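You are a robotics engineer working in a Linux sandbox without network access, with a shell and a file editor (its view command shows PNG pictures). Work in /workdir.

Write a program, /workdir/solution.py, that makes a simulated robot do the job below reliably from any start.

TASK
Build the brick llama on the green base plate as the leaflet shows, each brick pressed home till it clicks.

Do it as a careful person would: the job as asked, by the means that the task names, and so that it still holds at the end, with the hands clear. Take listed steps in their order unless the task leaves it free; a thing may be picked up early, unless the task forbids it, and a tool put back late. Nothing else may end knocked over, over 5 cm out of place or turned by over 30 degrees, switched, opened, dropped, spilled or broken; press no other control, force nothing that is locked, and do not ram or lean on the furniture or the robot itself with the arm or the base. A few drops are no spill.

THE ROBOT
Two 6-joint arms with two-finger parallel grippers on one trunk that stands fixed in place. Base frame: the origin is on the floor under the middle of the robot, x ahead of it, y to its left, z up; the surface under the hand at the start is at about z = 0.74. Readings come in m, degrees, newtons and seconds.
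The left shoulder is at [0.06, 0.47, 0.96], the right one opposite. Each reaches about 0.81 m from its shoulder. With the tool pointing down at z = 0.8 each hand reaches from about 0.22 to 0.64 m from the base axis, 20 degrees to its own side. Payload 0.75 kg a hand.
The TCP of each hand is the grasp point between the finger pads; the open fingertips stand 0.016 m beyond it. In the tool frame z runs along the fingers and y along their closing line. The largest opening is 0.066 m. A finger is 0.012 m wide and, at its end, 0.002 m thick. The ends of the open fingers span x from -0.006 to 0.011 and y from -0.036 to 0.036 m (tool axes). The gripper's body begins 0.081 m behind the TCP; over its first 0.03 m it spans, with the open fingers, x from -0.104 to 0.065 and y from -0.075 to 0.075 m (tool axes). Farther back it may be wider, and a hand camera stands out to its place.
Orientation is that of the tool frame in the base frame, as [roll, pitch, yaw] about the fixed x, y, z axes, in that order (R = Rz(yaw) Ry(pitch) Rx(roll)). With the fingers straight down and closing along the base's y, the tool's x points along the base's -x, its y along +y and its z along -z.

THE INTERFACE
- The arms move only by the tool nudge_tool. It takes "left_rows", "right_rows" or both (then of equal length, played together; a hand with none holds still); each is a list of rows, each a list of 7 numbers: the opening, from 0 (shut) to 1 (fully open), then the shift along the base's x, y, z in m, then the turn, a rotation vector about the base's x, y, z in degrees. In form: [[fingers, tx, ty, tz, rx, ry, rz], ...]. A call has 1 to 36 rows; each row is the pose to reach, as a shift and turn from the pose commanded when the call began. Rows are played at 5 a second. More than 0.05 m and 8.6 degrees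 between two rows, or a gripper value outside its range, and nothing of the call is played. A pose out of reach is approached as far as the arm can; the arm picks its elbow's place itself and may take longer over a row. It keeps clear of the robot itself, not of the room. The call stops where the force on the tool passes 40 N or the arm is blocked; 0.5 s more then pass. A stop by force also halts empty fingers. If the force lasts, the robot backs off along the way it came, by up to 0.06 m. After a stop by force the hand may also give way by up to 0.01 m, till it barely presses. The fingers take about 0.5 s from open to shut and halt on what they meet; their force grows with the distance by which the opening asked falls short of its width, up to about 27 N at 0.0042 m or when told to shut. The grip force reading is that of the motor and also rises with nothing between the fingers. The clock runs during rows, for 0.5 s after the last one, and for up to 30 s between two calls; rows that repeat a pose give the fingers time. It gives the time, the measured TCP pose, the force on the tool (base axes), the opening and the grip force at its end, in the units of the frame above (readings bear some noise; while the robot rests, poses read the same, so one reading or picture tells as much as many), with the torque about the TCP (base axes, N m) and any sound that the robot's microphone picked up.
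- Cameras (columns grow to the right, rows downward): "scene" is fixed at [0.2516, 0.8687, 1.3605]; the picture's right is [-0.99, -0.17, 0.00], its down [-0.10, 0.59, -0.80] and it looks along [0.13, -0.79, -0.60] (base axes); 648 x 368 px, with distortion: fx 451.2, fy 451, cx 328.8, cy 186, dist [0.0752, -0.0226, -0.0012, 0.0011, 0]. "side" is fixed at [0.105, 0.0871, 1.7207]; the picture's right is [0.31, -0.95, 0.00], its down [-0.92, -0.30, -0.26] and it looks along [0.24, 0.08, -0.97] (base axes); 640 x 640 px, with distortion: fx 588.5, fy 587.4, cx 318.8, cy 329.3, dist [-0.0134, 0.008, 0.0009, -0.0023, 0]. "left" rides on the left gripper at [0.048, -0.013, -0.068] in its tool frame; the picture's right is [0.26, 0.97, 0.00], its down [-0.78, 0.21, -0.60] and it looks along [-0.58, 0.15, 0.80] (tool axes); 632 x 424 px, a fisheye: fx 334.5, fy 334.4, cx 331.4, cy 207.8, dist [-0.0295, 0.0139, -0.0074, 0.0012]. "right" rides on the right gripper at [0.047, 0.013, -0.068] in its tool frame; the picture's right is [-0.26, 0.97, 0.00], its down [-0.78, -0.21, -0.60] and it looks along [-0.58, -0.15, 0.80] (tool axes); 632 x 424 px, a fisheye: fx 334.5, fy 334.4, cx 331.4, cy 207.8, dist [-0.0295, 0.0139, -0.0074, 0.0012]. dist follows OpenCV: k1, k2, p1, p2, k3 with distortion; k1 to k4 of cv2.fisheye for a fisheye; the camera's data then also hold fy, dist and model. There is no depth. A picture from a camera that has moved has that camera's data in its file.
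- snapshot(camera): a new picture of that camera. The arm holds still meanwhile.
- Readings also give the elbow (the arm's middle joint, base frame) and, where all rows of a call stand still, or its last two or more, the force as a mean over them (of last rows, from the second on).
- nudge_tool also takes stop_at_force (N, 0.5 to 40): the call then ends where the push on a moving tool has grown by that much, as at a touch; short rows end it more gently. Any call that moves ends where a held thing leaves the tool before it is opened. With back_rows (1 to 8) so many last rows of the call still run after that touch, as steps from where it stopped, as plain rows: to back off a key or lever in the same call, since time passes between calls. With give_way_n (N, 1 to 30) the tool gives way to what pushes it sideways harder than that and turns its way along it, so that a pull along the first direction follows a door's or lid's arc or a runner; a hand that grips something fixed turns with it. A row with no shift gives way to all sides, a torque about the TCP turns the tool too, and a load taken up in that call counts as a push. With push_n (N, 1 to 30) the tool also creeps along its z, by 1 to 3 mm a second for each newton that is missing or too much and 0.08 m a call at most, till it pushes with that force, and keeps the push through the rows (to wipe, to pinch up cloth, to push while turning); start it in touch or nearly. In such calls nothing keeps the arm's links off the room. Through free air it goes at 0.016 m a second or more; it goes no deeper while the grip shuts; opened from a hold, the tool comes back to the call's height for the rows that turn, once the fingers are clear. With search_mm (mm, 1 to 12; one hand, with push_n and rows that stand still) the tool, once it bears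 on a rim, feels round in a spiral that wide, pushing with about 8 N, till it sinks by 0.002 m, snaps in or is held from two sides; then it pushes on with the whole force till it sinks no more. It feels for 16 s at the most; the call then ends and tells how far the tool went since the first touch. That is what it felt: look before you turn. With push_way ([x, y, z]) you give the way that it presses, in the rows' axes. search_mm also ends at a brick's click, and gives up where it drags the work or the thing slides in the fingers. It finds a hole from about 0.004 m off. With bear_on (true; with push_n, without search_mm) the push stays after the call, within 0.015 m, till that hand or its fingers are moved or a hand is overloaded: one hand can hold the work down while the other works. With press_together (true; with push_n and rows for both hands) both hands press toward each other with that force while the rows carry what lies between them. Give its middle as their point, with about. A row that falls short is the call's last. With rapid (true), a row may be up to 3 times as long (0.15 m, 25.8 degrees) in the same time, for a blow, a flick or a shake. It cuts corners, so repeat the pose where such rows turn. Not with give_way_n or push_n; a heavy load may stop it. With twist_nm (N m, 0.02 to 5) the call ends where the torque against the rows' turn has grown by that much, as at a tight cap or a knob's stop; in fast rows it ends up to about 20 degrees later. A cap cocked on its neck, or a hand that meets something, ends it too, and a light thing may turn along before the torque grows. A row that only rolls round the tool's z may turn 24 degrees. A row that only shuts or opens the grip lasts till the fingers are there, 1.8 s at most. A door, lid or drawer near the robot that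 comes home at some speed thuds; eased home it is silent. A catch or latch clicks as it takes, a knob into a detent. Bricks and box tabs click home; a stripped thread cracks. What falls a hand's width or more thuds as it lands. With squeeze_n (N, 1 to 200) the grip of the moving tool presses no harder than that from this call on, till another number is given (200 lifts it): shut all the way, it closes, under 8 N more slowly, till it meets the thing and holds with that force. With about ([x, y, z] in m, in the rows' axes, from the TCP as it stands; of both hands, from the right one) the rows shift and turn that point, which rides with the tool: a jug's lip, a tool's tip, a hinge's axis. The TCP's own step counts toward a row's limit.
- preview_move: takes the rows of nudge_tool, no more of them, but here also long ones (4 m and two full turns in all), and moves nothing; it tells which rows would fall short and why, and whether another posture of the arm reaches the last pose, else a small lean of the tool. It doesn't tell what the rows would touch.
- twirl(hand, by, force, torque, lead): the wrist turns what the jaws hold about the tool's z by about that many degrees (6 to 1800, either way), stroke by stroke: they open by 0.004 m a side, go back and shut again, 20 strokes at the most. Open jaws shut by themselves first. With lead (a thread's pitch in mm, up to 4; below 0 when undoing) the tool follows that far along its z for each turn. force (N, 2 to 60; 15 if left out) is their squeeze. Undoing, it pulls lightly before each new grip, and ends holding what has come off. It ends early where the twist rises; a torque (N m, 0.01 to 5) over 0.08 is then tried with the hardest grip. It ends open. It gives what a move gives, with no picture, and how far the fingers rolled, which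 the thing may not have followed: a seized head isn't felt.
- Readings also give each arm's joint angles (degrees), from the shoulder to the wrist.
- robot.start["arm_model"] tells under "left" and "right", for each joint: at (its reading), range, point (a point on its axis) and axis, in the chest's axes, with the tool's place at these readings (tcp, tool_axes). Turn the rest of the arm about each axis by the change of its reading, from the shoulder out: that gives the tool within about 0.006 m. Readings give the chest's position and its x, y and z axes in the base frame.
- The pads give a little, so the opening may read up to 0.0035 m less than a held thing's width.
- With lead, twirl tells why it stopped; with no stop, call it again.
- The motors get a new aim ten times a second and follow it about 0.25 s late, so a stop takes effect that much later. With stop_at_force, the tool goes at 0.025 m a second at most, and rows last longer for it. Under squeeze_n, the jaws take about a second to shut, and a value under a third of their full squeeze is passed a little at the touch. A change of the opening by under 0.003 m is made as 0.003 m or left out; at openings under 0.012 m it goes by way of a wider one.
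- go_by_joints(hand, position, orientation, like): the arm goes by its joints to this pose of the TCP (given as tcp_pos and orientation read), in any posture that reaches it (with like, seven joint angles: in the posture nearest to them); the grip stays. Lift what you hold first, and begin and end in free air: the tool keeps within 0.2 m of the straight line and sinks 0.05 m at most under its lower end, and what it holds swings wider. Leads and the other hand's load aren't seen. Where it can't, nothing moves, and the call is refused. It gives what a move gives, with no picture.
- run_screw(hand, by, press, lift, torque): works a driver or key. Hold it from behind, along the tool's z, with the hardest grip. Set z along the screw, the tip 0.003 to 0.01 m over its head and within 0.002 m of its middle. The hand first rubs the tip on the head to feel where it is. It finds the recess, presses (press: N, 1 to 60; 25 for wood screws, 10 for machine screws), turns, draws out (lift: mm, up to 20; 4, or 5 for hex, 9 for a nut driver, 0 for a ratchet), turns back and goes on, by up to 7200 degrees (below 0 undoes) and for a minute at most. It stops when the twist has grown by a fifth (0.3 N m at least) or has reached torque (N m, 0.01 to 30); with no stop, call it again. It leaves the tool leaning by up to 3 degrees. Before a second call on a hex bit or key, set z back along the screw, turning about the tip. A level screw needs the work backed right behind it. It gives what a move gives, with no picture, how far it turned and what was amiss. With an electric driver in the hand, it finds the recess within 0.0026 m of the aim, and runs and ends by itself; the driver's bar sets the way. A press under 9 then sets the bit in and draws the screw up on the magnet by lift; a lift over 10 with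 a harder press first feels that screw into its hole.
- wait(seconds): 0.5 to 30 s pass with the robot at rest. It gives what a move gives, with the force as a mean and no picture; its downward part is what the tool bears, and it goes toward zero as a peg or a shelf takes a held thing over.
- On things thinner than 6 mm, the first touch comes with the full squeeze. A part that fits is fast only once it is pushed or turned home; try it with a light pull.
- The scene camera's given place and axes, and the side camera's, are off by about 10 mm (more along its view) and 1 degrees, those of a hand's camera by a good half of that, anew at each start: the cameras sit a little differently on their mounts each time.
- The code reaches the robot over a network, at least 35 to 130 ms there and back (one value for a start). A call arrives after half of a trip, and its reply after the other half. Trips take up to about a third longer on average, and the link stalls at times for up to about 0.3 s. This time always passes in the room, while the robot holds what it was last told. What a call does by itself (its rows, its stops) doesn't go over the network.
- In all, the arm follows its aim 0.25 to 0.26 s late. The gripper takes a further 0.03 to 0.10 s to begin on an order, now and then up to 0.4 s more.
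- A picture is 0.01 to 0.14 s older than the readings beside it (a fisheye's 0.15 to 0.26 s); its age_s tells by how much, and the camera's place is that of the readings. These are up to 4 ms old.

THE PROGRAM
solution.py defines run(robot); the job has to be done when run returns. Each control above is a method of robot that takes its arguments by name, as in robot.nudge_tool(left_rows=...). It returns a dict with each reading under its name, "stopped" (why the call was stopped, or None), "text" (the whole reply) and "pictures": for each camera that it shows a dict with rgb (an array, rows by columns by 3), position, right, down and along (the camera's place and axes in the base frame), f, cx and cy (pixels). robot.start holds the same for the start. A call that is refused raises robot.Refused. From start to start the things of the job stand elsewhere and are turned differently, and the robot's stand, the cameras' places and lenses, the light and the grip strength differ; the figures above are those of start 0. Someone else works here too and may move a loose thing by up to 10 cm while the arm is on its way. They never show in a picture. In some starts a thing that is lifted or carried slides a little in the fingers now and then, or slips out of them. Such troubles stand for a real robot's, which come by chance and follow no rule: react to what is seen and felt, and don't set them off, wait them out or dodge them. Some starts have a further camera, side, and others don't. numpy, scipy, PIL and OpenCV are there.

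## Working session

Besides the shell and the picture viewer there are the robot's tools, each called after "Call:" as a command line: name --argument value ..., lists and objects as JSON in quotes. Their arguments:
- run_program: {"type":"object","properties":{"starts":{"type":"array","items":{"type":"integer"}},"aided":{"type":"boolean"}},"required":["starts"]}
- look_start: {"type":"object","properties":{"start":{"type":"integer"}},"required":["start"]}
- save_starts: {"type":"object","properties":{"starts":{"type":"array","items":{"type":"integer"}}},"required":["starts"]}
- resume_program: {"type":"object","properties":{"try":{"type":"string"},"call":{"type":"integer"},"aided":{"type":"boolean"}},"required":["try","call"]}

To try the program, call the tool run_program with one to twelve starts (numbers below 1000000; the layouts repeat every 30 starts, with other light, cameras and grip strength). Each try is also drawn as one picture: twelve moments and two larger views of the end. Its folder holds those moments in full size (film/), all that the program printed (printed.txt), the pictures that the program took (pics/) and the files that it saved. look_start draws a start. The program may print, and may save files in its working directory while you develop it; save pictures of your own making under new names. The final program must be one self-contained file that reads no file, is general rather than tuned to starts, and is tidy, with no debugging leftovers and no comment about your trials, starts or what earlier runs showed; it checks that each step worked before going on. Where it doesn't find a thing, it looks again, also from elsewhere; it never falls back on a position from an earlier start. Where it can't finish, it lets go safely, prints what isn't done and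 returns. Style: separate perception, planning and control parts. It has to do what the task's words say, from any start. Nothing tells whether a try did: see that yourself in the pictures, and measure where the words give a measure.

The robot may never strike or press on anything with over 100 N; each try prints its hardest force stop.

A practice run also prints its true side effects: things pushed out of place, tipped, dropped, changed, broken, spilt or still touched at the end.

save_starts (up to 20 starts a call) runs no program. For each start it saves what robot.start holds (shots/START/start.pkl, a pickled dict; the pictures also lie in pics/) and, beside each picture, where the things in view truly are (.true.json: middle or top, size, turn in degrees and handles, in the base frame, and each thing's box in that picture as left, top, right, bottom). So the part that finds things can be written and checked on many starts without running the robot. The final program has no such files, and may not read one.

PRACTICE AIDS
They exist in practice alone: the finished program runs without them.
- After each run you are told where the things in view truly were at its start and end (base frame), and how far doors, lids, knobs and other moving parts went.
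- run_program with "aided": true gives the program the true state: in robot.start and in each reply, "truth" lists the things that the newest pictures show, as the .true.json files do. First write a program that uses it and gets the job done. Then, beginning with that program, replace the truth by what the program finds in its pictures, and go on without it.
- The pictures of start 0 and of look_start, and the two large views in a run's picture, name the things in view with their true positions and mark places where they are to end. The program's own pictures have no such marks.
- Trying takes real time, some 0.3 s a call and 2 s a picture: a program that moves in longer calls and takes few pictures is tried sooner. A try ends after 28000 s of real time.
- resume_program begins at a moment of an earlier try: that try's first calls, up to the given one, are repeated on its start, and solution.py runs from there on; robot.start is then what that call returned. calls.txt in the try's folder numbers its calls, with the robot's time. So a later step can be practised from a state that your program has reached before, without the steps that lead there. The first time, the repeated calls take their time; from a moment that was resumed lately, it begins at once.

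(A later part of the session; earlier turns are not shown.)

```bash
cd /workdir && cat dev/dev.py dev/stat.py
```

```text
from t6 import *
import os,lib,traceback
LOG=[];T0=time.time()
OUT=[]
def note(*a): OUT.append(' '.join(map(str,a)));print(OUT[-1],file=open('notes.txt','a'))
lib.print=note
def f1(d): return ' '.join('%.1f'%v for v in np.r_[d[:3]*1e3,d[3:]/DEG])
class DArm(Arm):
    tag='';n=0
    def play(s,aims):
        a0=s.angles.copy()
        try: super().play(aims)
        finally:
            DArm.clock=s.reply['clock']
            LOG.append(dict(kind='move',side=s.side,a0=a0,aims=np.array(aims),a=s.angles.copy(),F=s.reply[s.side+'_ft_force'],gap=s.gap,text=s.reply['text'],tool=s.tool))
    def call(s,control,**kw):
        rep=super().call(control,**kw);DArm.clock=rep.get('clock',getattr(DArm,'clock',0));ex=[e for e in extra(rep) if 'picture' not in e]
        if 'camera' in kw: DArm.truth=rep.get('truth');ex=[e for e in ex if 'heard' in e]
        if ex: note('    t%.0f'%DArm.clock,[f.name for f in traceback.extract_stack() if f.filename.endswith('lib.py') and f.name not in('play','send','follow','call')][-1],[e[:200] for e in ex])
        return rep
    def land(s,goal,origin,touching=False):
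        super().land(goal,origin,touching);DArm.le=(s.tool-goal)[:3,3]*1e3;LOG[-1]['land']=(touching,DArm.le)
    def press(s,force,point,**kw):
        super().press(force,point,**kw)
        if norm(force)>2: note('    press %.0f'%norm(force),s.force,'gap',s.gap)
    def look(s):
        p=super().look();DArm.n+=1;DArm.last=p;q=copy.copy(p);q.image=cv2.imencode('.png',np.uint8(p.image+0.5))[1]
        LOG.append(dict(kind='pic',n=DArm.n,pic=q,tool=s.tool,state=copy.deepcopy((DArm.b.scene.plate,len(DArm.b.scene.built),DArm.b.load and (DArm.b.load.kind,DArm.b.load.place),[(t.kind,t.place) for t in DArm.b.scene.loose])),truth=DArm.truth));return p
QS={}
_fh=lib.fit_held
def fh(*a):
    f=_fh(*a);QS['held']=f.quality();d=difference(a[3],f.place)
    if f.quality()<0.4 or norm(d[:3])>2*MM or norm(d[3:])>3*DEG: note('    held #%d q%.2f moved'%(DArm.n,f.quality()),f1(d))
    return f
lib.fit_held=fh
class Abort(Exception): pass
LIMIT=dict(real=1700,mishaps=6,moves=60,sweeps=4)
class Counting:
    def __init__(s,r): s.r=r;s.calls=0;s.start=r.start;s.Refused=r.Refused
    def __getattr__(s,k):
        f=getattr(s.r,k)
        def g(**kw):
            if time.time()-T0>LIMIT['real'] or sum(l.startswith('Mishap') for l in OUT)>=LIMIT['mishaps']: raise Abort()
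            s.calls+=1;return f(**kw)
        return g
lib.Arm=DArm
class DBuilder(Builder):
    def __init__(s,robot):
        s.robot=Counting(robot);super().__init__(s.robot);DArm.b=s
    def misalignment(s,step):
        p=s.scene.plate;e=super().misalignment(step);d=difference(p,s.scene.plate);note('  #%d'%DArm.n,f1(difference(s.scene.plate@step.place,s.arm.tool@s.load.place)),'q%.0f'%(QS['held']*100),'pl',f1(d) if norm(d[:3])>1.2*MM or norm(d[3:])>0.6*DEG else '');return e
    def pick(s,m):
        r=super().pick(m)
        if r and m.grasp.skew>0.01: note('    gap after skew %.1f'%(s.arm.gap*1e3))
        return r
    def release(s,room):
        super().release(room)
        if s.watch and len(s.scene.built)>6: tower(s)
    watch=False
    def sweep(s,done):
        s.dump('state_%03d.pkl'%s.robot.calls);note('sweep c%d'%s.robot.calls,'missing',list(map(str,s.scene.missing())),s.scene.plate_seen);LIMIT['sweeps']-=1
        if LIMIT['sweeps']<0: raise Abort()
        super().sweep(done)
    def look_at(s,spot,heading):
        p=super().look_at(spot,heading);note('  look #%d'%DArm.n if p else '  no view',(spot[:2]*1e3).round(),'missing',list(map(str,s.scene.missing())),s.scene.plate_seen);return p
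    def dump(s,name):
        rs=[a.robot for a in s.arms.values()];r=s.robot;s.robot=None
        for a in s.arms.values(): a.robot=None;a.reply={k:v for k,v in a.reply.items() if k!='pictures'}
        s.ncalls=r.calls;pickle.dump(s,open(name,'wb'));s.robot=r
        for a in s.arms.values(): a.robot=r
    @staticmethod
    def resume(robot,name):
        s=pickle.load(open(name,'rb'));s.robot=Counting(robot);s.robot.calls=s.ncalls;DArm.b=s
        s.scene.built=LLAMA[:len(s.scene.built)]
        if not hasattr(s,"ear"): s.ear=Ear();s.ear.fast=len(s.scene.built)
        for a in s.arms.values():
            a.robot=s.robot;a.ear=s.ear
            if not hasattr(a,'first_picture'): a.first_picture=pickle.load(open('/workdir/shots/0/start.pkl','rb'))['pictures'][a.side]
        return s
    def carry_out(s,m):
        s.dump('state_%03d.pkl'%s.robot.calls)
        LIMIT['moves']-=1
        if LIMIT['moves']<0: raise Abort()
        note('c%d t%.0f r%.0f'%(s.robot.calls,getattr(DArm,'clock',0),time.time()-T0),m.side,m.brick.kind if m.brick else 'PLATE','step %d'%LLAMA.index(m.step) if m.step else 'stage','lean %.0f skew %.0f'%(m.grasp.lean/DEG,m.grasp.skew/DEG),(m.place[:2,3]*1e3).round(),'->',(m.goal[:2,3]*1e3).round(),'head %.0f'%wrapd(yaw_of(m.goal@m.grasp.tool)/DEG+180))
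        super().carry_out(m)
    def survey(s):
        shots=super().survey()
        for a in s.arms.values(): note('cal',a.eye.errors[:6]/DEG,fmt(a.eye.errors[6:]))
        note('misfit %.2f'%s.misfit,'leaflet %.3f'%s.scene.leaflet_x,'missing',list(map(str,s.scene.missing())),'n',len(s.scene.loose),'plate',None if s.scene.plate is None else (s.scene.plate[:3,3]*1e3,yaw_of(s.scene.plate)/DEG))
        pickle.dump(shots,open('shots.pkl','wb'));return shots
def wrapd(a): return (a+180)%360-180
def save():
    pickle.dump(LOG,open('log.pkl','wb'))
    print('moves',sum(l[0]=='c' and l[1]!='a' for l in OUT),'pics',DArm.n,'pops',sum('pop' in l for l in OUT),'looks',sum('look #' in l for l in OUT),'real %.0f'%(time.time()-T0));print('\n'.join([l[:130] for l in OUT if l.startswith(('Mishap','DONE','The')) or 'thud' in l][-8:]))
def unpack(e):
    p=copy.copy(e['pic']);p.image=np.float32(cv2.imdecode(p.image,1));return p
def drive(b,survey=True):
    try: b.build();b.withdraw();note('DONE',len(b.scene.built))
    except Abort: note('The run was aborted',len(b.scene.built))
    except Exception: traceback.print_exc(limit=-3,file=sys.stdout)
    save();sys.stdout.flush()
def tower(b,cam='scene'):
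    tr=b.robot.snapshot(camera=cam).get('truth') or []
    note('   truth',' '.join('%s:%.0f,%.0f,%.0f/%s'%(str(tkind(t)).replace(' ',''),*(np.array(t['centre'])*1e3),t['tilt']) for t in sorted(tr,key=lambda t:t['centre'][2]) if tkind(t) and t['centre'][2]>0.8 and 'red' not in t['name'] and 'round' not in t['name']))
def anti(brick):
    shape,axes=brick.kind.shape,brick.place[:3,:3];tilt=tilt_of(brick.place)
    lines=[unit(np.cross(axes[:,2],UP))] if tilt>20*DEG else [axes[:,0],axes[:,1]]
    point=np.r_[brick.middle[:2],max(brick.middle[2]-5*MM,BOARD_Z+3*MM)]
    for line in lines:
        width=np.ptp(shape.corners@axes.T@line)
        for sign,lean in grid([1,-1],LEANS[abs(LEANS)>20*DEG]):
            heading=np.arctan2(sign*line[1],sign*line[0])-np.pi/2;g=grasp_at(point,heading,lean,width)
            turn=tool_axes(heading,lean-78*DEG*np.sign(lean))@g.tool[:3,:3].T@axes
            if width<50*MM and tilt_of(turn)>tilt+60*DEG: yield replace(g,tool=inv(brick.place)@g.tool),turn
def scramble(b,names):
    """dev only: tips bricks over (a name twice: upside down)"""
    keep=lib.turnovers;last=None
    for name in names:
        lib.turnovers=anti
        c=sorted([t for t in b.scene.loose if str(t.kind)==name],key=lambda t:(t.upright,norm(t.middle[:2]-[0.38,0.15])))
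        m=next(filter(None,(b.planner.turn_over(t) for t in c)),None);lib.turnovers=keep
        if m is None: note('no way to tip',name);continue
        try: b.carry_out(m)
        except Mishap as e: note('scramble mishap',e);b.recover()
        LIMIT['sweeps']+=1;b.sweep(lambda:not b.scene.missing())
        note('  now',[(str(t.kind),(t.middle*1e3).round().tolist(),round(tilt_of(t.place)/DEG),round(t.quality,2),round(t.evidence)) for t in b.scene.loose if not t.upright])
def inject(plan):
    """dev only: lets the load go during the nth loaded travel, at that share of the way"""
    count=[0];keep=DBuilder.travel
    def travel(s,goal):
        if s.load and len(s.load.parts)==1:
            count[0]+=1
            if count[0] in plan:
                arm=s.arm;path=Room(s.scene).route(arm.kinematics,arm.tool,goal,s.load.width,s.load.points())
                arm.follow(path[:max(2,int(len(path)*plan[count[0]]))]);arm.grip(s.load.width+5*MM,rows=2);arm.grip(0,rows=4)
                note('INJECT drop',s.load.kind,(arm.tool[:3,3]*1e3).round());raise Mishap('dropped on purpose')
        keep(s,goal)
    DBuilder.travel=travel;LIMIT.update(real=3000,mishaps=16,sweeps=16)
def drop_now(s):
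    arm=s.arm;arm.grip(s.load.width+5*MM,rows=2);arm.grip(0,rows=4)
    note('INJECT drop',s.load.kind,(arm.tool[:3,3]*1e3).round());raise Mishap('dropped on purpose')
def inject_seat(plan):
    """dev only: lets the brick of these steps go from the hover over its seat (9: from 30 mm, 2.5: from 16 mm)"""
    def seated(s,step,height):
        k=LLAMA.index(step)
        if k in plan and abs(plan[k]*MM-height)<1e-6:
            if plan.pop(k)<5: s.arm.straight(Builder.seated(s,step,16*MM))
            drop_now(s)
        return Builder.seated(s,step,height)
    DBuilder.seated=seated;LIMIT.update(real=3000,mishaps=16,sweeps=16)
def try_move(b,m):
    try: b.carry_out(m)
    except Mishap as e: note('test mishap',e);b.recover()
    LIMIT['sweeps']+=1;b.sweep(lambda:not b.scene.missing())
def fetch_test(b,name,pred):
    p=b.planner
    for t in sorted([t for t in b.scene.loose if str(t.kind)==name and t.upright],key=lambda t:norm(t.middle[:2]-[0.42,0.1])):
        room=Room(b.scene,[t]);opts=[(0,s,g) for g in fetching_grasps(t.kind.shape) if pred(g) for s in p.arms]
        for m in p.ways_to_pick(t,room,opts):
            for goal in p.free_goals(m.side,m.grasp,t.kind.shape,np.eye(4),t.middle,room):
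                note('TEST',name);try_move(b,replace(m,goal=goal));return
    note('no way to test',name)
def tip_test(b,name,axis):
    p=b.planner;t=[t for t in b.scene.loose if str(t.kind)==name][0];sh=t.kind.shape;room=Room(b.scene,[t]);ways=[]
    for g in (fallen_grasps(t) if not t.upright else grasps_of(sh)):
        line=(t.place@g.tool)[:3,1]
        if abs(line@t.place[:3,axis])>0.9 and abs(g.lean)>28*DEG: ways.append((g,rot(line*np.sign(g.lean)*78*DEG)@t.place[:3,:3]))
    for side,g,turn in p.ways_to_handle(t,room,ways):
        for goal in p.free_goals(side,g,sh,sh.resting(turn),t.middle,room):
            note('TIP',name);try_move(b,Move(side,t,t.place,g,goal));note('  now',[(str(t.kind),(t.middle*1e3).round().tolist(),round(tilt_of(t.place)/DEG)) for t in b.scene.loose if not t.upright]);return
    note('no way to tip',name)
def inject_refuse(plan):
    """dev only: the first n presses of these steps are left out"""
    def press_home(s,step,patience):
        k=LLAMA.index(step)
        if plan.get(k,0)>0: plan[k]-=1;note('    refused');return False
        return Builder.press_home(s,step,patience)
    def comes_off(s):
        r=Builder.comes_off(s);note('    comes_off #%d'%DArm.n,r);return r
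    DBuilder.press_home=press_home;DBuilder.comes_off=comes_off
import sys,glob,re
from collections import Counter,defaultdict
# compact statistics of logged runs: landings and presses per step, maximum force, odd lines
for run in sys.argv[1:]:
  for f in sorted(glob.glob('/workdir/runs/%s_*/notes.txt'%run)):
    L=open(f).read().split('\n');out=[];odd=[];cur=None;fmax=0
    for l in L:
        m=re.match(r'c\d+ t\d+ r\d+ (\w+) (.*?) (step \d+|stage) lean (\S+) skew (\S+)',l)
        if m:
            cur=dict(n=m.group(3).replace('step ','') if m.group(2)!='PLATE' else 'P',side=m.group(1)[0],looks=0,press=0,k=m.group(2));out.append(cur)
        elif re.match(r'  #\d+',l) and cur: cur['looks']+=1
        elif l.startswith('    press'):
            cur['press']+=1;fmax=max(fmax,float(re.findall(r'[-\d.]+',l)[3]))
        elif 'pop' in l or 'thud' in l or 'stopped' in l or l.startswith(('Mishap','The','sweep')) or 'reach' in l: odd.append((cur and cur['n'],l.strip()[:110]))
        elif l.startswith('    held'):
            v=[float(x) for x in l.split('moved')[1].split()];q=float(re.search(r'q([\d.]+)',l).group(1))
            if q<0.33 or max(map(abs,v[:3]))>4.5 or max(map(abs,v[3:]))>8: odd.append((cur['n'],l.strip()))
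    print(f.split('/')[-2],'F%.0f'%fmax,' '.join('%s:%d/%d'%(c['n'],c['looks']-c['press']-1,c['press']) for c in out if c['n'] not in('stage','P') and (c['looks']-c['press']-1>2 or c['press']>2 or c['looks']==0)),[l for l in L if l.startswith('misfit')][0][7:40] if any(l.startswith('misfit') for l in L) else '')
    for o in odd[:8]: print('    ',*o)
```

Call:
run_program --starts '[144,147,128,130,131,137]'

```text
start 144: the program ran to its end; ended at 811 s after 381 calls; force stops 0; side effects: none; picture: runs/045_start144/film.png
truly, at the start (base frame, m): green base plate middle [0.512, 0.188, 0.751], turned -98.0 degrees; brown two-by-two brick middle [0.615, 0.289, 0.758], turned -116.0 degrees; brown two-by-two brick middle [0.5, -0.062, 0.758], turned -88.0 degrees; white two-by-two brick middle [0.65, 0.224, 0.758], turned -103.0 degrees; white two-by-two brick middle [0.329, -0.039, 0.758], turned 128.0 degrees; white two-by-six brick middle [0.637, 0.371, 0.758], turned -26.0 degrees; white two-by-two sloped brick middle [0.347, 0.12, 0.758], turned 91.0 degrees; red two-by-two brick middle [0.643, 0.164, 0.758], turned -60.0 degrees; white two-by-three brick middle [0.63, -0.005, 0.758], turned 11.0 degrees; yellow round brick middle [0.429, 0.027, 0.758], turned 1.0 degrees; pink two-by-two brick middle [0.625, 0.101, 0.758], turned 58.0 degrees; white two-by-two brick middle [0.428, 0.201, 0.758], turned -4.0 degrees; beige two-by-three brick middle [0.367, 0.238, 0.758], turned -16.0 degrees; white two-by-two sloped brick middle [0.393, 0.315, 0.758], turned 76.0 degrees; brown one-by-two brick middle [0.329, 0.359, 0.758], turned 122.0 degrees; folded teal t-shirt middle [0.505, -0.24, 0.771], turned -89.0 degrees
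truly, at the end (base frame, m): green base plate middle [0.515, 0.19, 0.751], turned -97.0 degrees; brown two-by-two brick middle [0.517, 0.206, 0.764], turned -97.0 degrees; brown two-by-two brick middle [0.509, 0.142, 0.764], turned 83.0 degrees; white two-by-two brick middle [0.518, 0.222, 0.86], turned -97.0 degrees; white two-by-two brick middle [0.517, 0.206, 0.783], turned 173.0 degrees; white two-by-six brick middle [0.513, 0.174, 0.803], turned -97.0 degrees; white two-by-two sloped brick middle [0.52, 0.238, 0.899], turned 83.0 degrees; red two-by-two brick middle [0.513, 0.174, 0.822], turned -7.0 degrees; white two-by-three brick middle [0.518, 0.214, 0.822], turned -97.0 degrees; yellow round brick middle [0.513, 0.174, 0.841], turned 83.0 degrees; pink two-by-two brick middle [0.519, 0.222, 0.841], turned 173.0 degrees; white two-by-two brick middle [0.509, 0.142, 0.783], turned -7.0 degrees; beige two-by-three brick middle [0.519, 0.23, 0.879], turned -97.0 degrees; white two-by-two sloped brick middle [0.509, 0.142, 0.822], turned -97.0 degrees; brown one-by-two brick middle [0.517, 0.214, 0.899], turned 173.0 degrees; tennis ball middle [0.564, 0.524, 0.778], turned 106.0 degrees
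moves 18 pics 101 pops 0 looks 2 real 906
DONE 14

start 147: the program ran to its end; ended at 899 s after 387 calls; force stops 0; side effects: none; picture: runs/045_start147/film.png
truly, at the start (base frame, m): green base plate middle [0.473, 0.105, 0.751], turned 16.0 degrees; brown two-by-two brick middle [0.627, -0.037, 0.758], turned -121.0 degrees; brown two-by-two brick middle [0.519, -0.005, 0.758], turned -169.0 degrees; white two-by-two brick middle [0.603, -0.137, 0.758], turned 175.0 degrees; white two-by-two brick middle [0.434, -0.18, 0.758], turned 43.0 degrees; white two-by-six brick middle [0.554, 0.242, 0.758], turned 88.0 degrees; white two-by-two sloped brick middle [0.599, 0.119, 0.758], turned -136.0 degrees; red two-by-two brick middle [0.605, 0.27, 0.758], turned -180.0 degrees; white two-by-three brick middle [0.618, 0.031, 0.758], turned -18.0 degrees; yellow round brick middle [0.34, -0.196, 0.758], turned 161.0 degrees; pink two-by-two brick middle [0.653, 0.2, 0.758], turned 20.0 degrees; white two-by-two brick middle [0.418, 0.205, 0.758], turned -136.0 degrees; beige two-by-three brick middle [0.374, -0.004, 0.758], turned 114.0 degrees; white two-by-two sloped brick middle [0.423, 0.308, 0.756], turned -81.0 degrees; brown one-by-two brick middle [0.347, 0.064, 0.758], turned 113.0 degrees; folded teal t-shirt middle [0.505, -0.34, 0.771], turned -89.0 degrees
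truly, at the end (base frame, m): green base plate middle [0.469, 0.107, 0.751], turned 16.0 degrees; brown two-by-two brick middle [0.454, 0.102, 0.764], turned -164.0 degrees; brown two-by-two brick middle [0.516, 0.12, 0.764], turned -164.0 degrees; white two-by-two brick middle [0.438, 0.099, 0.86], turned 106.0 degrees; white two-by-two brick middle [0.454, 0.103, 0.783], turned -164.0 degrees; white two-by-six brick middle [0.485, 0.112, 0.803], turned -164.0 degrees; white two-by-two sloped brick middle [0.515, 0.121, 0.822], turned 16.0 degrees; red two-by-two brick middle [0.485, 0.112, 0.822], turned 106.0 degrees; white two-by-three brick middle [0.446, 0.101, 0.822], turned 16.0 degrees; yellow round brick middle [0.484, 0.112, 0.841], turned 106.0 degrees; pink two-by-two brick middle [0.438, 0.098, 0.841], turned 16.0 degrees; white two-by-two brick middle [0.515, 0.121, 0.783], turned -164.0 degrees; beige two-by-three brick middle [0.43, 0.096, 0.879], turned 16.0 degrees; white two-by-two sloped brick middle [0.422, 0.094, 0.899], turned -163.0 degrees; brown one-by-two brick middle [0.445, 0.101, 0.899], turned 106.0 degrees; folded teal t-shirt middle [0.505, -0.34, 0.771], turned -89.0 degrees
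moves 22 pics 89 pops 0 looks 2 real 927
DONE 14

start 128: the program ran to its end; ended at 803 s after 362 calls; force stops 0; side effects: none; picture: runs/045_start128/film.png
truly, at the start (base frame, m): green base plate middle [0.519, 0.193, 0.751], turned -78.0 degrees; brown two-by-two brick middle [0.509, 0.033, 0.758], turned 1.0 degrees; brown two-by-two brick middle [0.445, -0.087, 0.758], turned -117.0 degrees; white two-by-two brick middle [0.583, 0.026, 0.758], turned 1.0 degrees; white two-by-two brick middle [0.346, -0.069, 0.758], turned 61.0 degrees; white two-by-six brick middle [0.32, 0.104, 0.758], turned -157.0 degrees; white two-by-two sloped brick middle [0.414, 0.15, 0.758], turned -28.0 degrees; red two-by-two brick middle [0.486, 0.404, 0.757], turned -145.0 degrees; white two-by-three brick middle [0.424, 0.074, 0.758], turned -131.0 degrees; yellow round brick middle [0.415, 0.294, 0.758], turned -137.0 degrees; pink two-by-two brick middle [0.602, 0.211, 0.758], turned 147.0 degrees; white two-by-two brick middle [0.495, 0.315, 0.758], turned -164.0 degrees; beige two-by-three brick middle [0.354, 0.231, 0.758], turned 15.0 degrees; white two-by-two sloped brick middle [0.596, 0.147, 0.758], turned 85.0 degrees; brown one-by-two brick middle [0.323, 0.419, 0.752], turned 23.0 degrees; folded teal t-shirt middle [0.455, -0.24, 0.771], turned -89.0 degrees
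truly, at the end (base frame, m): green base plate middle [0.519, 0.193, 0.751], turned -78.0 degrees; brown two-by-two brick middle [0.515, 0.209, 0.764], turned 102.0 degrees; brown two-by-two brick middle [0.529, 0.146, 0.764], turned 102.0 degrees; white two-by-two brick middle [0.511, 0.225, 0.86], turned 12.0 degrees; white two-by-two brick middle [0.515, 0.209, 0.783], turned 102.0 degrees; white two-by-six brick middle [0.522, 0.178, 0.803], turned 102.0 degrees; white two-by-two sloped brick middle [0.528, 0.147, 0.822], turned -78.0 degrees; red two-by-two brick middle [0.522, 0.178, 0.822], turned -78.0 degrees; white two-by-three brick middle [0.513, 0.217, 0.822], turned -78.0 degrees; yellow round brick middle [0.521, 0.178, 0.841], turned -78.0 degrees; pink two-by-two brick middle [0.511, 0.225, 0.841], turned -168.0 degrees; white two-by-two brick middle [0.528, 0.147, 0.783], turned 102.0 degrees; beige two-by-three brick middle [0.51, 0.233, 0.879], turned -78.0 degrees; white two-by-two sloped brick middle [0.508, 0.241, 0.898], turned 102.0 degrees; brown one-by-two brick middle [0.513, 0.217, 0.899], turned 12.0 degrees; tennis ball middle [0.444, 0.538, 0.778], turned 94.0 degrees
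moves 18 pics 94 pops 0 looks 3 real 881
Mishap: the pink 2x2 is not in the fingers.
DONE 14

start 130: the program ran to its end; ended at 850 s after 377 calls; force stops 0; side effects: none; picture: runs/045_start130/film.png
truly, at the start (base frame, m): green base plate middle [0.428, 0.106, 0.751], turned 56.0 degrees; brown two-by-two brick middle [0.429, -0.026, 0.758], turned 92.0 degrees; brown two-by-two brick middle [0.339, -0.131, 0.758], turned 40.0 degrees; white two-by-two brick middle [0.562, -0.059, 0.758], turned -144.0 degrees; white two-by-two brick middle [0.619, -0.023, 0.758], turned -132.0 degrees; white two-by-six brick middle [0.358, 0.36, 0.757], turned -88.0 degrees; white two-by-two sloped brick middle [0.595, 0.202, 0.758], turned -81.0 degrees; red two-by-two brick middle [0.58, 0.147, 0.758], turned 132.0 degrees; white two-by-three brick middle [0.449, -0.125, 0.758], turned 125.0 degrees; yellow round brick middle [0.567, -0.138, 0.758], turned 140.0 degrees; pink two-by-two brick middle [0.48, 0.263, 0.758], turned -4.0 degrees; white two-by-two brick middle [0.37, 0.238, 0.758], turned -91.0 degrees; beige two-by-three brick middle [0.559, 0.075, 0.758], turned 143.0 degrees; white two-by-two sloped brick middle [0.622, 0.31, 0.758], turned -116.0 degrees; brown one-by-two brick middle [0.327, 0.2, 0.758], turned 110.0 degrees; blue play board middle [0.615, 0.1, 0.743], turned -90.0 degrees
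truly, at the end (base frame, m): green base plate middle [0.427, 0.107, 0.751], turned 56.0 degrees; brown two-by-two brick middle [0.436, 0.121, 0.764], turned 147.0 degrees; brown two-by-two brick middle [0.401, 0.067, 0.764], turned 146.0 degrees; white two-by-two brick middle [0.436, 0.121, 0.783], turned -33.0 degrees; white two-by-two brick middle [0.445, 0.134, 0.86], turned -33.0 degrees; white two-by-six brick middle [0.418, 0.094, 0.803], turned -123.0 degrees; white two-by-two sloped brick middle [0.453, 0.147, 0.899], turned 57.0 degrees; red two-by-two brick middle [0.418, 0.094, 0.822], turned 147.0 degrees; white two-by-three brick middle [0.44, 0.127, 0.822], turned 57.0 degrees; yellow round brick middle [0.418, 0.094, 0.841], turned -123.0 degrees; pink two-by-two brick middle [0.445, 0.134, 0.841], turned -34.0 degrees; white two-by-two brick middle [0.401, 0.067, 0.783], turned -124.0 degrees; beige two-by-three brick middle [0.449, 0.141, 0.879], turned 57.0 degrees; white two-by-two sloped brick middle [0.401, 0.067, 0.822], turned -123.0 degrees; brown one-by-two brick middle [0.44, 0.127, 0.899], turned 146.0 degrees; folded teal t-shirt middle [0.505, -0.29, 0.771], turned -89.0 degrees
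moves 19 pics 92 pops 1 looks 2 real 926
DONE 14

start 131: the program ran to its end; ended at 864 s after 397 calls; force stops 0; side effects: none; picture: runs/045_start131/film.png
truly, at the start (base frame, m): green base plate middle [0.472, 0.032, 0.751], turned -2.0 degrees; brown two-by-two brick middle [0.574, 0.208, 0.758], turned -130.0 degrees; brown two-by-two brick middle [0.328, -0.013, 0.758], turned 170.0 degrees; white two-by-two brick middle [0.475, -0.086, 0.758], turned 73.0 degrees; white two-by-two brick middle [0.341, 0.071, 0.758], turned -101.0 degrees; white two-by-six brick middle [0.62, 0.316, 0.758], turned 76.0 degrees; white two-by-two sloped brick middle [0.538, 0.13, 0.758], turned -153.0 degrees; red two-by-two brick middle [0.373, 0.213, 0.758], turned -65.0 degrees; white two-by-three brick middle [0.303, -0.135, 0.757], turned -13.0 degrees; yellow round brick middle [0.615, -0.05, 0.758], turned -112.0 degrees; pink two-by-two brick middle [0.508, 0.315, 0.758], turned 75.0 degrees; white two-by-two brick middle [0.378, 0.36, 0.758], turned -23.0 degrees; beige two-by-three brick middle [0.565, -0.114, 0.758], turned -139.0 degrees; white two-by-two sloped brick middle [0.448, 0.296, 0.758], turned -34.0 degrees; brown one-by-two brick middle [0.311, 0.305, 0.758], turned 75.0 degrees; blue play board middle [0.58, 0.116, 0.743], turned -91.0 degrees
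truly, at the end (base frame, m): green base plate middle [0.447, 0.129, 0.751], turned -119.0 degrees; brown two-by-two brick middle [0.424, 0.087, 0.764], turned -119.0 degrees; brown two-by-two brick middle [0.455, 0.143, 0.764], turned 61.0 degrees; white two-by-two brick middle [0.463, 0.157, 0.86], turned 61.0 degrees; white two-by-two brick middle [0.455, 0.143, 0.783], turned -119.0 degrees; white two-by-six brick middle [0.44, 0.115, 0.803], turned 61.0 degrees; white two-by-two sloped brick middle [0.471, 0.171, 0.899], turned 61.0 degrees; red two-by-two brick middle [0.44, 0.115, 0.822], turned -29.0 degrees; white two-by-three brick middle [0.459, 0.15, 0.822], turned 61.0 degrees; yellow round brick middle [0.44, 0.116, 0.841], turned -30.0 degrees; pink two-by-two brick middle [0.463, 0.157, 0.841], turned 61.0 degrees; white two-by-two brick middle [0.424, 0.087, 0.783], turned -29.0 degrees; beige two-by-three brick middle [0.467, 0.164, 0.879], turned 61.0 degrees; white two-by-two sloped brick middle [0.424, 0.088, 0.822], turned -119.0 degrees; brown one-by-two brick middle [0.459, 0.15, 0.899], turned 150.0 degrees; tennis ball middle [0.542, 0.447, 0.778], turned 88.0 degrees
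moves 20 pics 99 pops 0 looks 2 real 930
DONE 14

start 137: the program ran to its end; ended at 942 s after 420 calls; force stops 0; side effects: none; picture: runs/045_start137/film.png
truly, at the start (base frame, m): green base plate middle [0.577, 0.052, 0.751], turned 26.0 degrees; brown two-by-two brick middle [0.335, 0.201, 0.758], turned 165.0 degrees; brown two-by-two brick middle [0.497, -0.132, 0.758], turned 67.0 degrees; white two-by-two brick middle [0.555, -0.115, 0.758], turned -152.0 degrees; white two-by-two brick middle [0.426, 0.028, 0.758], turned -74.0 degrees; white two-by-six brick middle [0.611, 0.172, 0.758], turned 24.0 degrees; white two-by-two sloped brick middle [0.407, 0.142, 0.758], turned -127.0 degrees; red two-by-two brick middle [0.515, 0.214, 0.758], turned -24.0 degrees; white two-by-three brick middle [0.631, -0.141, 0.758], turned 118.0 degrees; yellow round brick middle [0.485, -0.046, 0.758], turned 74.0 degrees; pink two-by-two brick middle [0.431, -0.058, 0.758], turned 153.0 degrees; white two-by-two brick middle [0.348, 0.006, 0.758], turned -74.0 degrees; beige two-by-three brick middle [0.371, -0.115, 0.758], turned -154.0 degrees; white two-by-two sloped brick middle [0.356, 0.312, 0.758], turned 22.0 degrees; brown one-by-two brick middle [0.456, 0.086, 0.758], turned 72.0 degrees; folded teal t-shirt middle [0.455, -0.34, 0.771], turned -89.0 degrees
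truly, at the end (base frame, m): green base plate middle [0.397, 0.112, 0.751], turned 61.0 degrees; brown two-by-two brick middle [0.389, 0.098, 0.764], turned -29.0 degrees; brown two-by-two brick middle [0.421, 0.154, 0.764], turned 61.0 degrees; white two-by-two brick middle [0.381, 0.084, 0.86], turned -29.0 degrees; white two-by-two brick middle [0.389, 0.098, 0.783], turned -29.0 degrees; white two-by-six brick middle [0.405, 0.126, 0.803], turned 61.0 degrees; white two-by-two sloped brick middle [0.373, 0.07, 0.899], turned -119.0 degrees; red two-by-two brick middle [0.405, 0.126, 0.822], turned -29.0 degrees; white two-by-three brick middle [0.385, 0.091, 0.822], turned 61.0 degrees; yellow round brick middle [0.405, 0.126, 0.841], turned 61.0 degrees; pink two-by-two brick middle [0.381, 0.084, 0.841], turned -119.0 degrees; white two-by-two brick middle [0.421, 0.154, 0.783], turned -29.0 degrees; beige two-by-three brick middle [0.377, 0.077, 0.879], turned 61.0 degrees; white two-by-two sloped brick middle [0.421, 0.154, 0.822], turned 61.0 degrees; brown one-by-two brick middle [0.384, 0.091, 0.899], turned -29.0 degrees; tennis ball middle [0.468, 0.423, 0.778], turned 87.0 degrees
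moves 23 pics 102 pops 0 looks 2 real 964
Mishap: the yellow round cannot be brought to its seat as it is held.
DONE 14
```

```bash
cd /workdir && python3 dev/stat.py 045; grep -n -B12 -A14 "Mishap" runs/045_start137/notes.txt | cut -c1-170; grep -n -B6 -A6 "Mishap" runs/045_start128/notes.txt | cut -c1-170
```

```text
045_start128 F22 5:5/1 11:4/4 0.94 leaflet 0.664 missing [] n 1
     stage Mishap: the pink 2x2 is not in the fingers.
     stage sweep c38 missing ['pink 2x2'] True
045_start130 F25 7:3/4 10:4/2 1.17 leaflet 0.716 missing [] n 1
     12 t788 relax ['heard: pop, click']
045_start131 F24 4:4/3 13:3/1 1.05 leaflet 0.676 missing [] n 1
045_start137 F27 7:3/2 8:-1/0 9:3/2 0.95 leaflet 0.716 missing [] n 1
     8 Mishap: the yellow round cannot be brought to its seat as it is held.
045_start144 F28 1:1/3 4:3/1 5:3/3 6:4/1 8:3/1 9:4/2 10:2/3 1.21 leaflet 0.716 missing [] n 1
     stage held #2 q0.54 moved 11.7 0.8 0.7 -0.8 -0.3 1.0
045_start147 F21  1.01 leaflet 0.712 missing [] n 1
     stage held #2 q0.61 moved 9.4 0.5 1.4 0.8 -1.4 -0.4
58-c224 t519 r616 left white 2x3 step 7 lean 8 skew 0 [485.  45.] -> [391.  92.] head -120
59-  #53 2.0 0.3 9.0 -0.1 -0.1 -0.1 q67 pl 
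60-  #54 1.2 -0.9 4.1 -0.1 0.3 -0.1 q66 pl 
61-  #55 -0.5 0.5 4.2 -0.3 0.1 -0.1 q65 pl 
62-    press 18 [-3.1  4.1 16.4] gap 0.0307
63-  #56 -0.6 0.5 4.3 -0.5 0.1 0.1 q64 pl 
64-  #57 -0.3 -0.4 3.1 -0.0 -0.2 -0.2 q64 pl 
65-    t563 press ['heard: click']
66-    press 18 [-1.3  1.6 14. ] gap 0.0307
67-  #58 -0.2 -0.5 0.2 -0.2 0.1 -0.1 q65 pl 
68-c250 t569 r662 right yellow round stage lean 16 skew 0 [489. -44.] -> [350. -15.] head -30
69-c261 t600 r683 left yellow round step 8 lean 0 skew 0 [350. -15.] -> [411. 127.] head -29
70:Mishap: the yellow round cannot be brought to its seat as it is held.
71-c274 t635 r708 left yellow round step 8 lean 0 skew 0 [515. 225.] -> [410. 126.] head -30
72-  #66 0.3 0.7 9.3 -0.2 0.2 0.5 q58 pl 
73-  #67 0.0 0.1 3.2 0.1 0.0 -0.0 q58 pl 
74-    t661 press ['heard: click']
75-    press 18 [ 1.8 -1.9 16.9] gap 0.0303
76-  #68 -0.0 -0.2 0.3 -0.1 0.3 0.1 q57 pl 
77-c292 t667 r738 left pink 2x2 step 9 lean -16 skew 0 [433. -55.] -> [386.  85.] head -119
78-  #71 -0.7 -0.1 9.1 -0.2 0.2 0.2 q77 pl 
79-  #72 0.7 1.0 4.5 0.4 0.2 -0.3 q77 pl 
80-  #73 0.5 0.5 4.4 0.3 0.2 -0.2 q78 pl 
81-    press 18 [-6.5  5.4 16. ] gap 0.0307
82-  #74 0.5 0.6 4.2 0.2 0.8 -0.6 q75 pl 
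83-  #75 -0.8 -0.2 4.3 0.0 0.3 -0.1 q75 pl 
84-    t710 press ['heard: click']
1-cal [ 1.8   0.75 -1.21 -3.76 -1.49  0.42]   0.55   0.34  -0.29  -0.44   0.19   0.06
2-cal [-0.21  0.03  0.21  2.19 -0.1  -1.82]  -0.34   0.59   1.02  -0.19  -0.00   0.01
3-misfit 0.94 leaflet 0.664 missing [] n 14 plate (array([519.93, 197.93, 746.09]), np.float64(102.72369017917768))
4-c32 t102 r265 left pink 2x2 stage lean 8 skew 0 [603. 217.] -> [575. 345.] head -60
5:Mishap: the pink 2x2 is not in the fingers.
6-sweep c38 missing ['pink 2x2'] True
7-  look #2 [605. 216.] missing ['pink 2x2'] True
8-c40 t150 r294 left white slope stage lean -30 skew 0 [597. 152.] -> [575. 345.] head -120
9-c51 t185 r321 left brown 2x2 step 0 lean 16 skew 0 [512.  37.] -> [516. 214.] head 13
10-    held #6 q0.63 moved -0.2 -2.0 1.1 -0.0 0.2 0.1
11-  #7 -1.1 0.3 9.2 0.3 -0.3 0.2 q61 pl 
```

View /workdir/runs/045_start144/film.png

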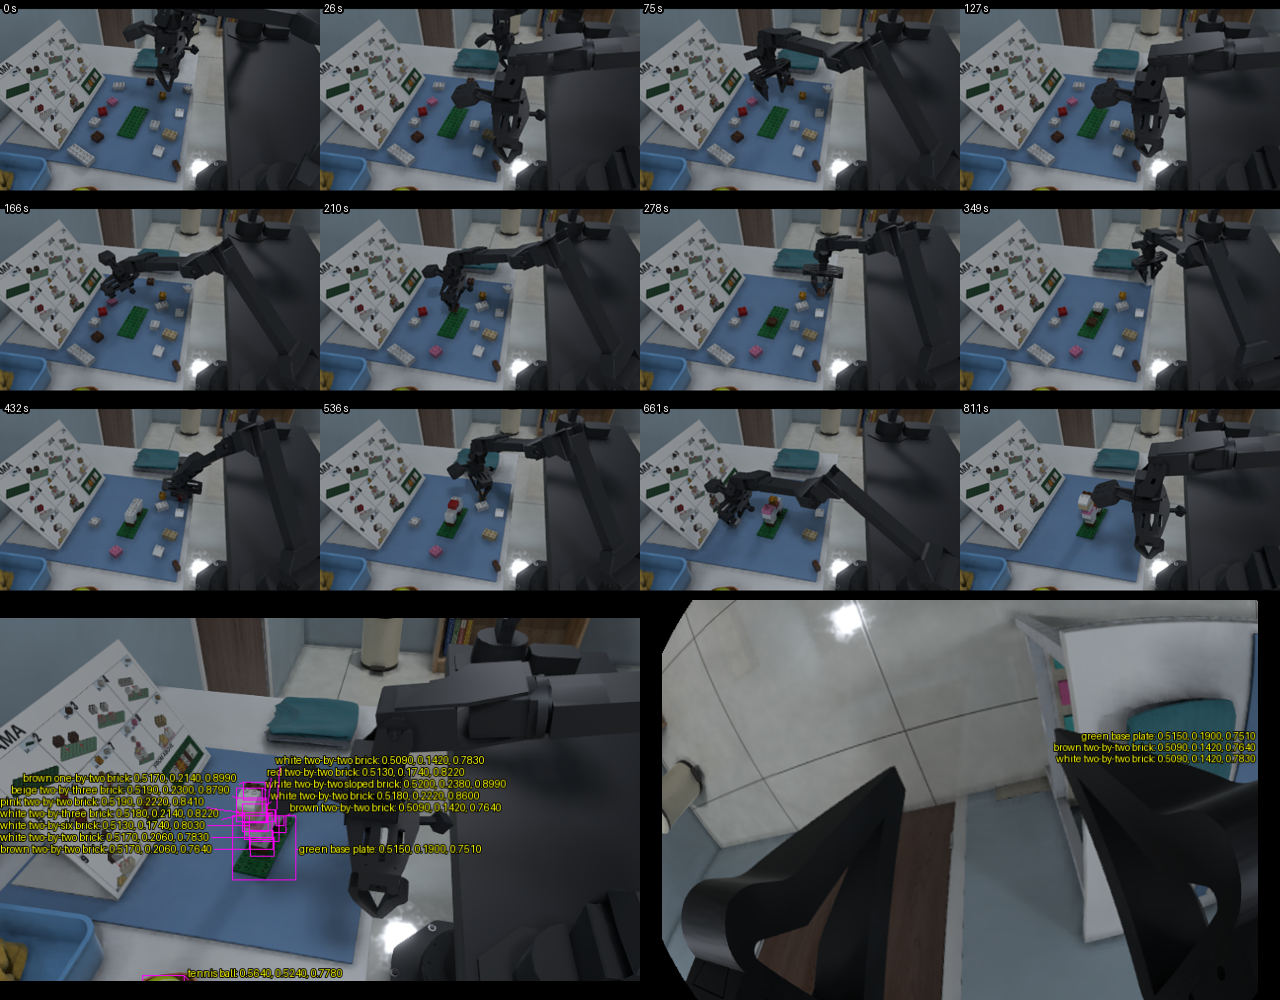

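```bash
cd /workdir && head -12 runs/045_start144/notes.txt | cut -c1-150; head -12 runs/045_start147/notes.txt | cut -c1-150; python3 dev/show.py 045_start144 1,2 "cols=2,crop=(0,0,632,424),scale=1"; cp v/a.png v/b.png; python3 dev/show.py 045_start147 1,2 "cols=2,crop=(0,0,632,424),scale=1"; cat dev/show.py
```

```text
cal [ 0.45  0.1  -0.09 -0.01 -1.49  2.49]   0.67   0.92   0.89  -0.16   0.00  -0.07
cal [-0.71  0.12  0.11  3.4   0.22  1.16]   0.19   0.94   1.00  -0.13  -0.26  -0.24
misfit 1.21 leaflet 0.716 missing [] n 14 plate (array([512.22, 193.1 , 746.18]), np.float64(82.57554280487716))
c32 t94 r278 right white 2x3 stage lean 48 skew 30 [631.   0.] -> [410.  90.] head 30
    gap after skew 30.7
    held #2 q0.54 moved 11.7 0.8 0.7 -0.8 -0.3 1.0
c43 t154 r312 left pink 2x2 stage lean 30 skew 0 [625. 106.] -> [530. 345.] head 60
c56 t193 r336 left brown 2x2 step 0 lean 8 skew 0 [614. 294.] -> [514. 209.] head -7
  #7 0.0 -0.3 9.8 0.2 -0.4 -0.0 q62 pl 
  #8 -0.4 0.5 4.0 -0.2 0.1 -0.2 q60 pl 
    t220 press ['heard: click']
    press 18 [ 2.1 -0.2 12.7] gap 0.0304
cal [ 1.94  0.3  -0.07 -3.39 -2.22  3.49]   0.49   0.66   0.53  -0.22  -0.03  -0.03
cal [ 0.39 -0.18  0.68  1.19  1.02  0.12]   0.18   0.86   0.32  -0.14  -0.13  -0.14
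misfit 1.01 leaflet 0.712 missing [] n 15 plate (array([470.76, 111.1 , 746.14]), np.float64(16.78915056054945))
c32 t104 r270 right brown 2x2 stage lean 44 skew 15 [628. -29.] -> [440.  15.] head 30
    gap after skew 31.0
    held #2 q0.61 moved 9.4 0.5 1.4 0.8 -1.4 -0.4
c44 t167 r308 left white 2x3 stage lean 44 skew 0 [617.  38.] -> [350. 180.] head -60
    held #4 q0.67 moved -2.0 -0.0 0.9 0.1 0.1 -0.2
c56 t206 r337 left white slope stage lean -24 skew 0 [595. 128.] -> [350. 270.] head -150
c68 t243 r367 left brown 2x2 step 0 lean 8 skew 0 [440.  15.] -> [455. 107.] head -73
  #9 -0.5 -0.6 9.8 -0.3 0.0 0.3 q68 pl 
  #10 -0.0 -0.0 3.5 0.1 -0.1 0.1 q68 pl 
from dev import *
def show(run,ns,cols=3,crop=(140,60,560,424),k=2,scale=0.6,over=True):
    L=pickle.load(open('/workdir/runs/%s/log.pkl'%run,'rb'));P={e['n']:e for e in L if e['kind']=='pic'};ims=[]
    for n in ns:
        e=P[n];p=unpack(e);img=canvas(p,k);plate,nb,load,loose=P.get(n+1,e)['state']
        if over and plate is not None: draw(p,model_outline(LLAMA[:nb]),plate,img,k,(0,255,0))
        if over and load: draw(p,load[0].shape.outline,e['tool']@load[1],img,k,(0,0,255))
        x0,y0,x1,y1=crop;img=img[y0*k:y1*k,x0*k:x1*k].copy();cv2.putText(img,str(n),(5,30),0,1,(0,255,255),2);ims.append(img)
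    tile(ims,cols,scale=scale)
if __name__=='__main__':
    a=sys.argv;show(a[1],[int(x) for x in a[2].split(',')],**eval('dict(%s)'%(a[3] if len(a)>3 else '')))
```

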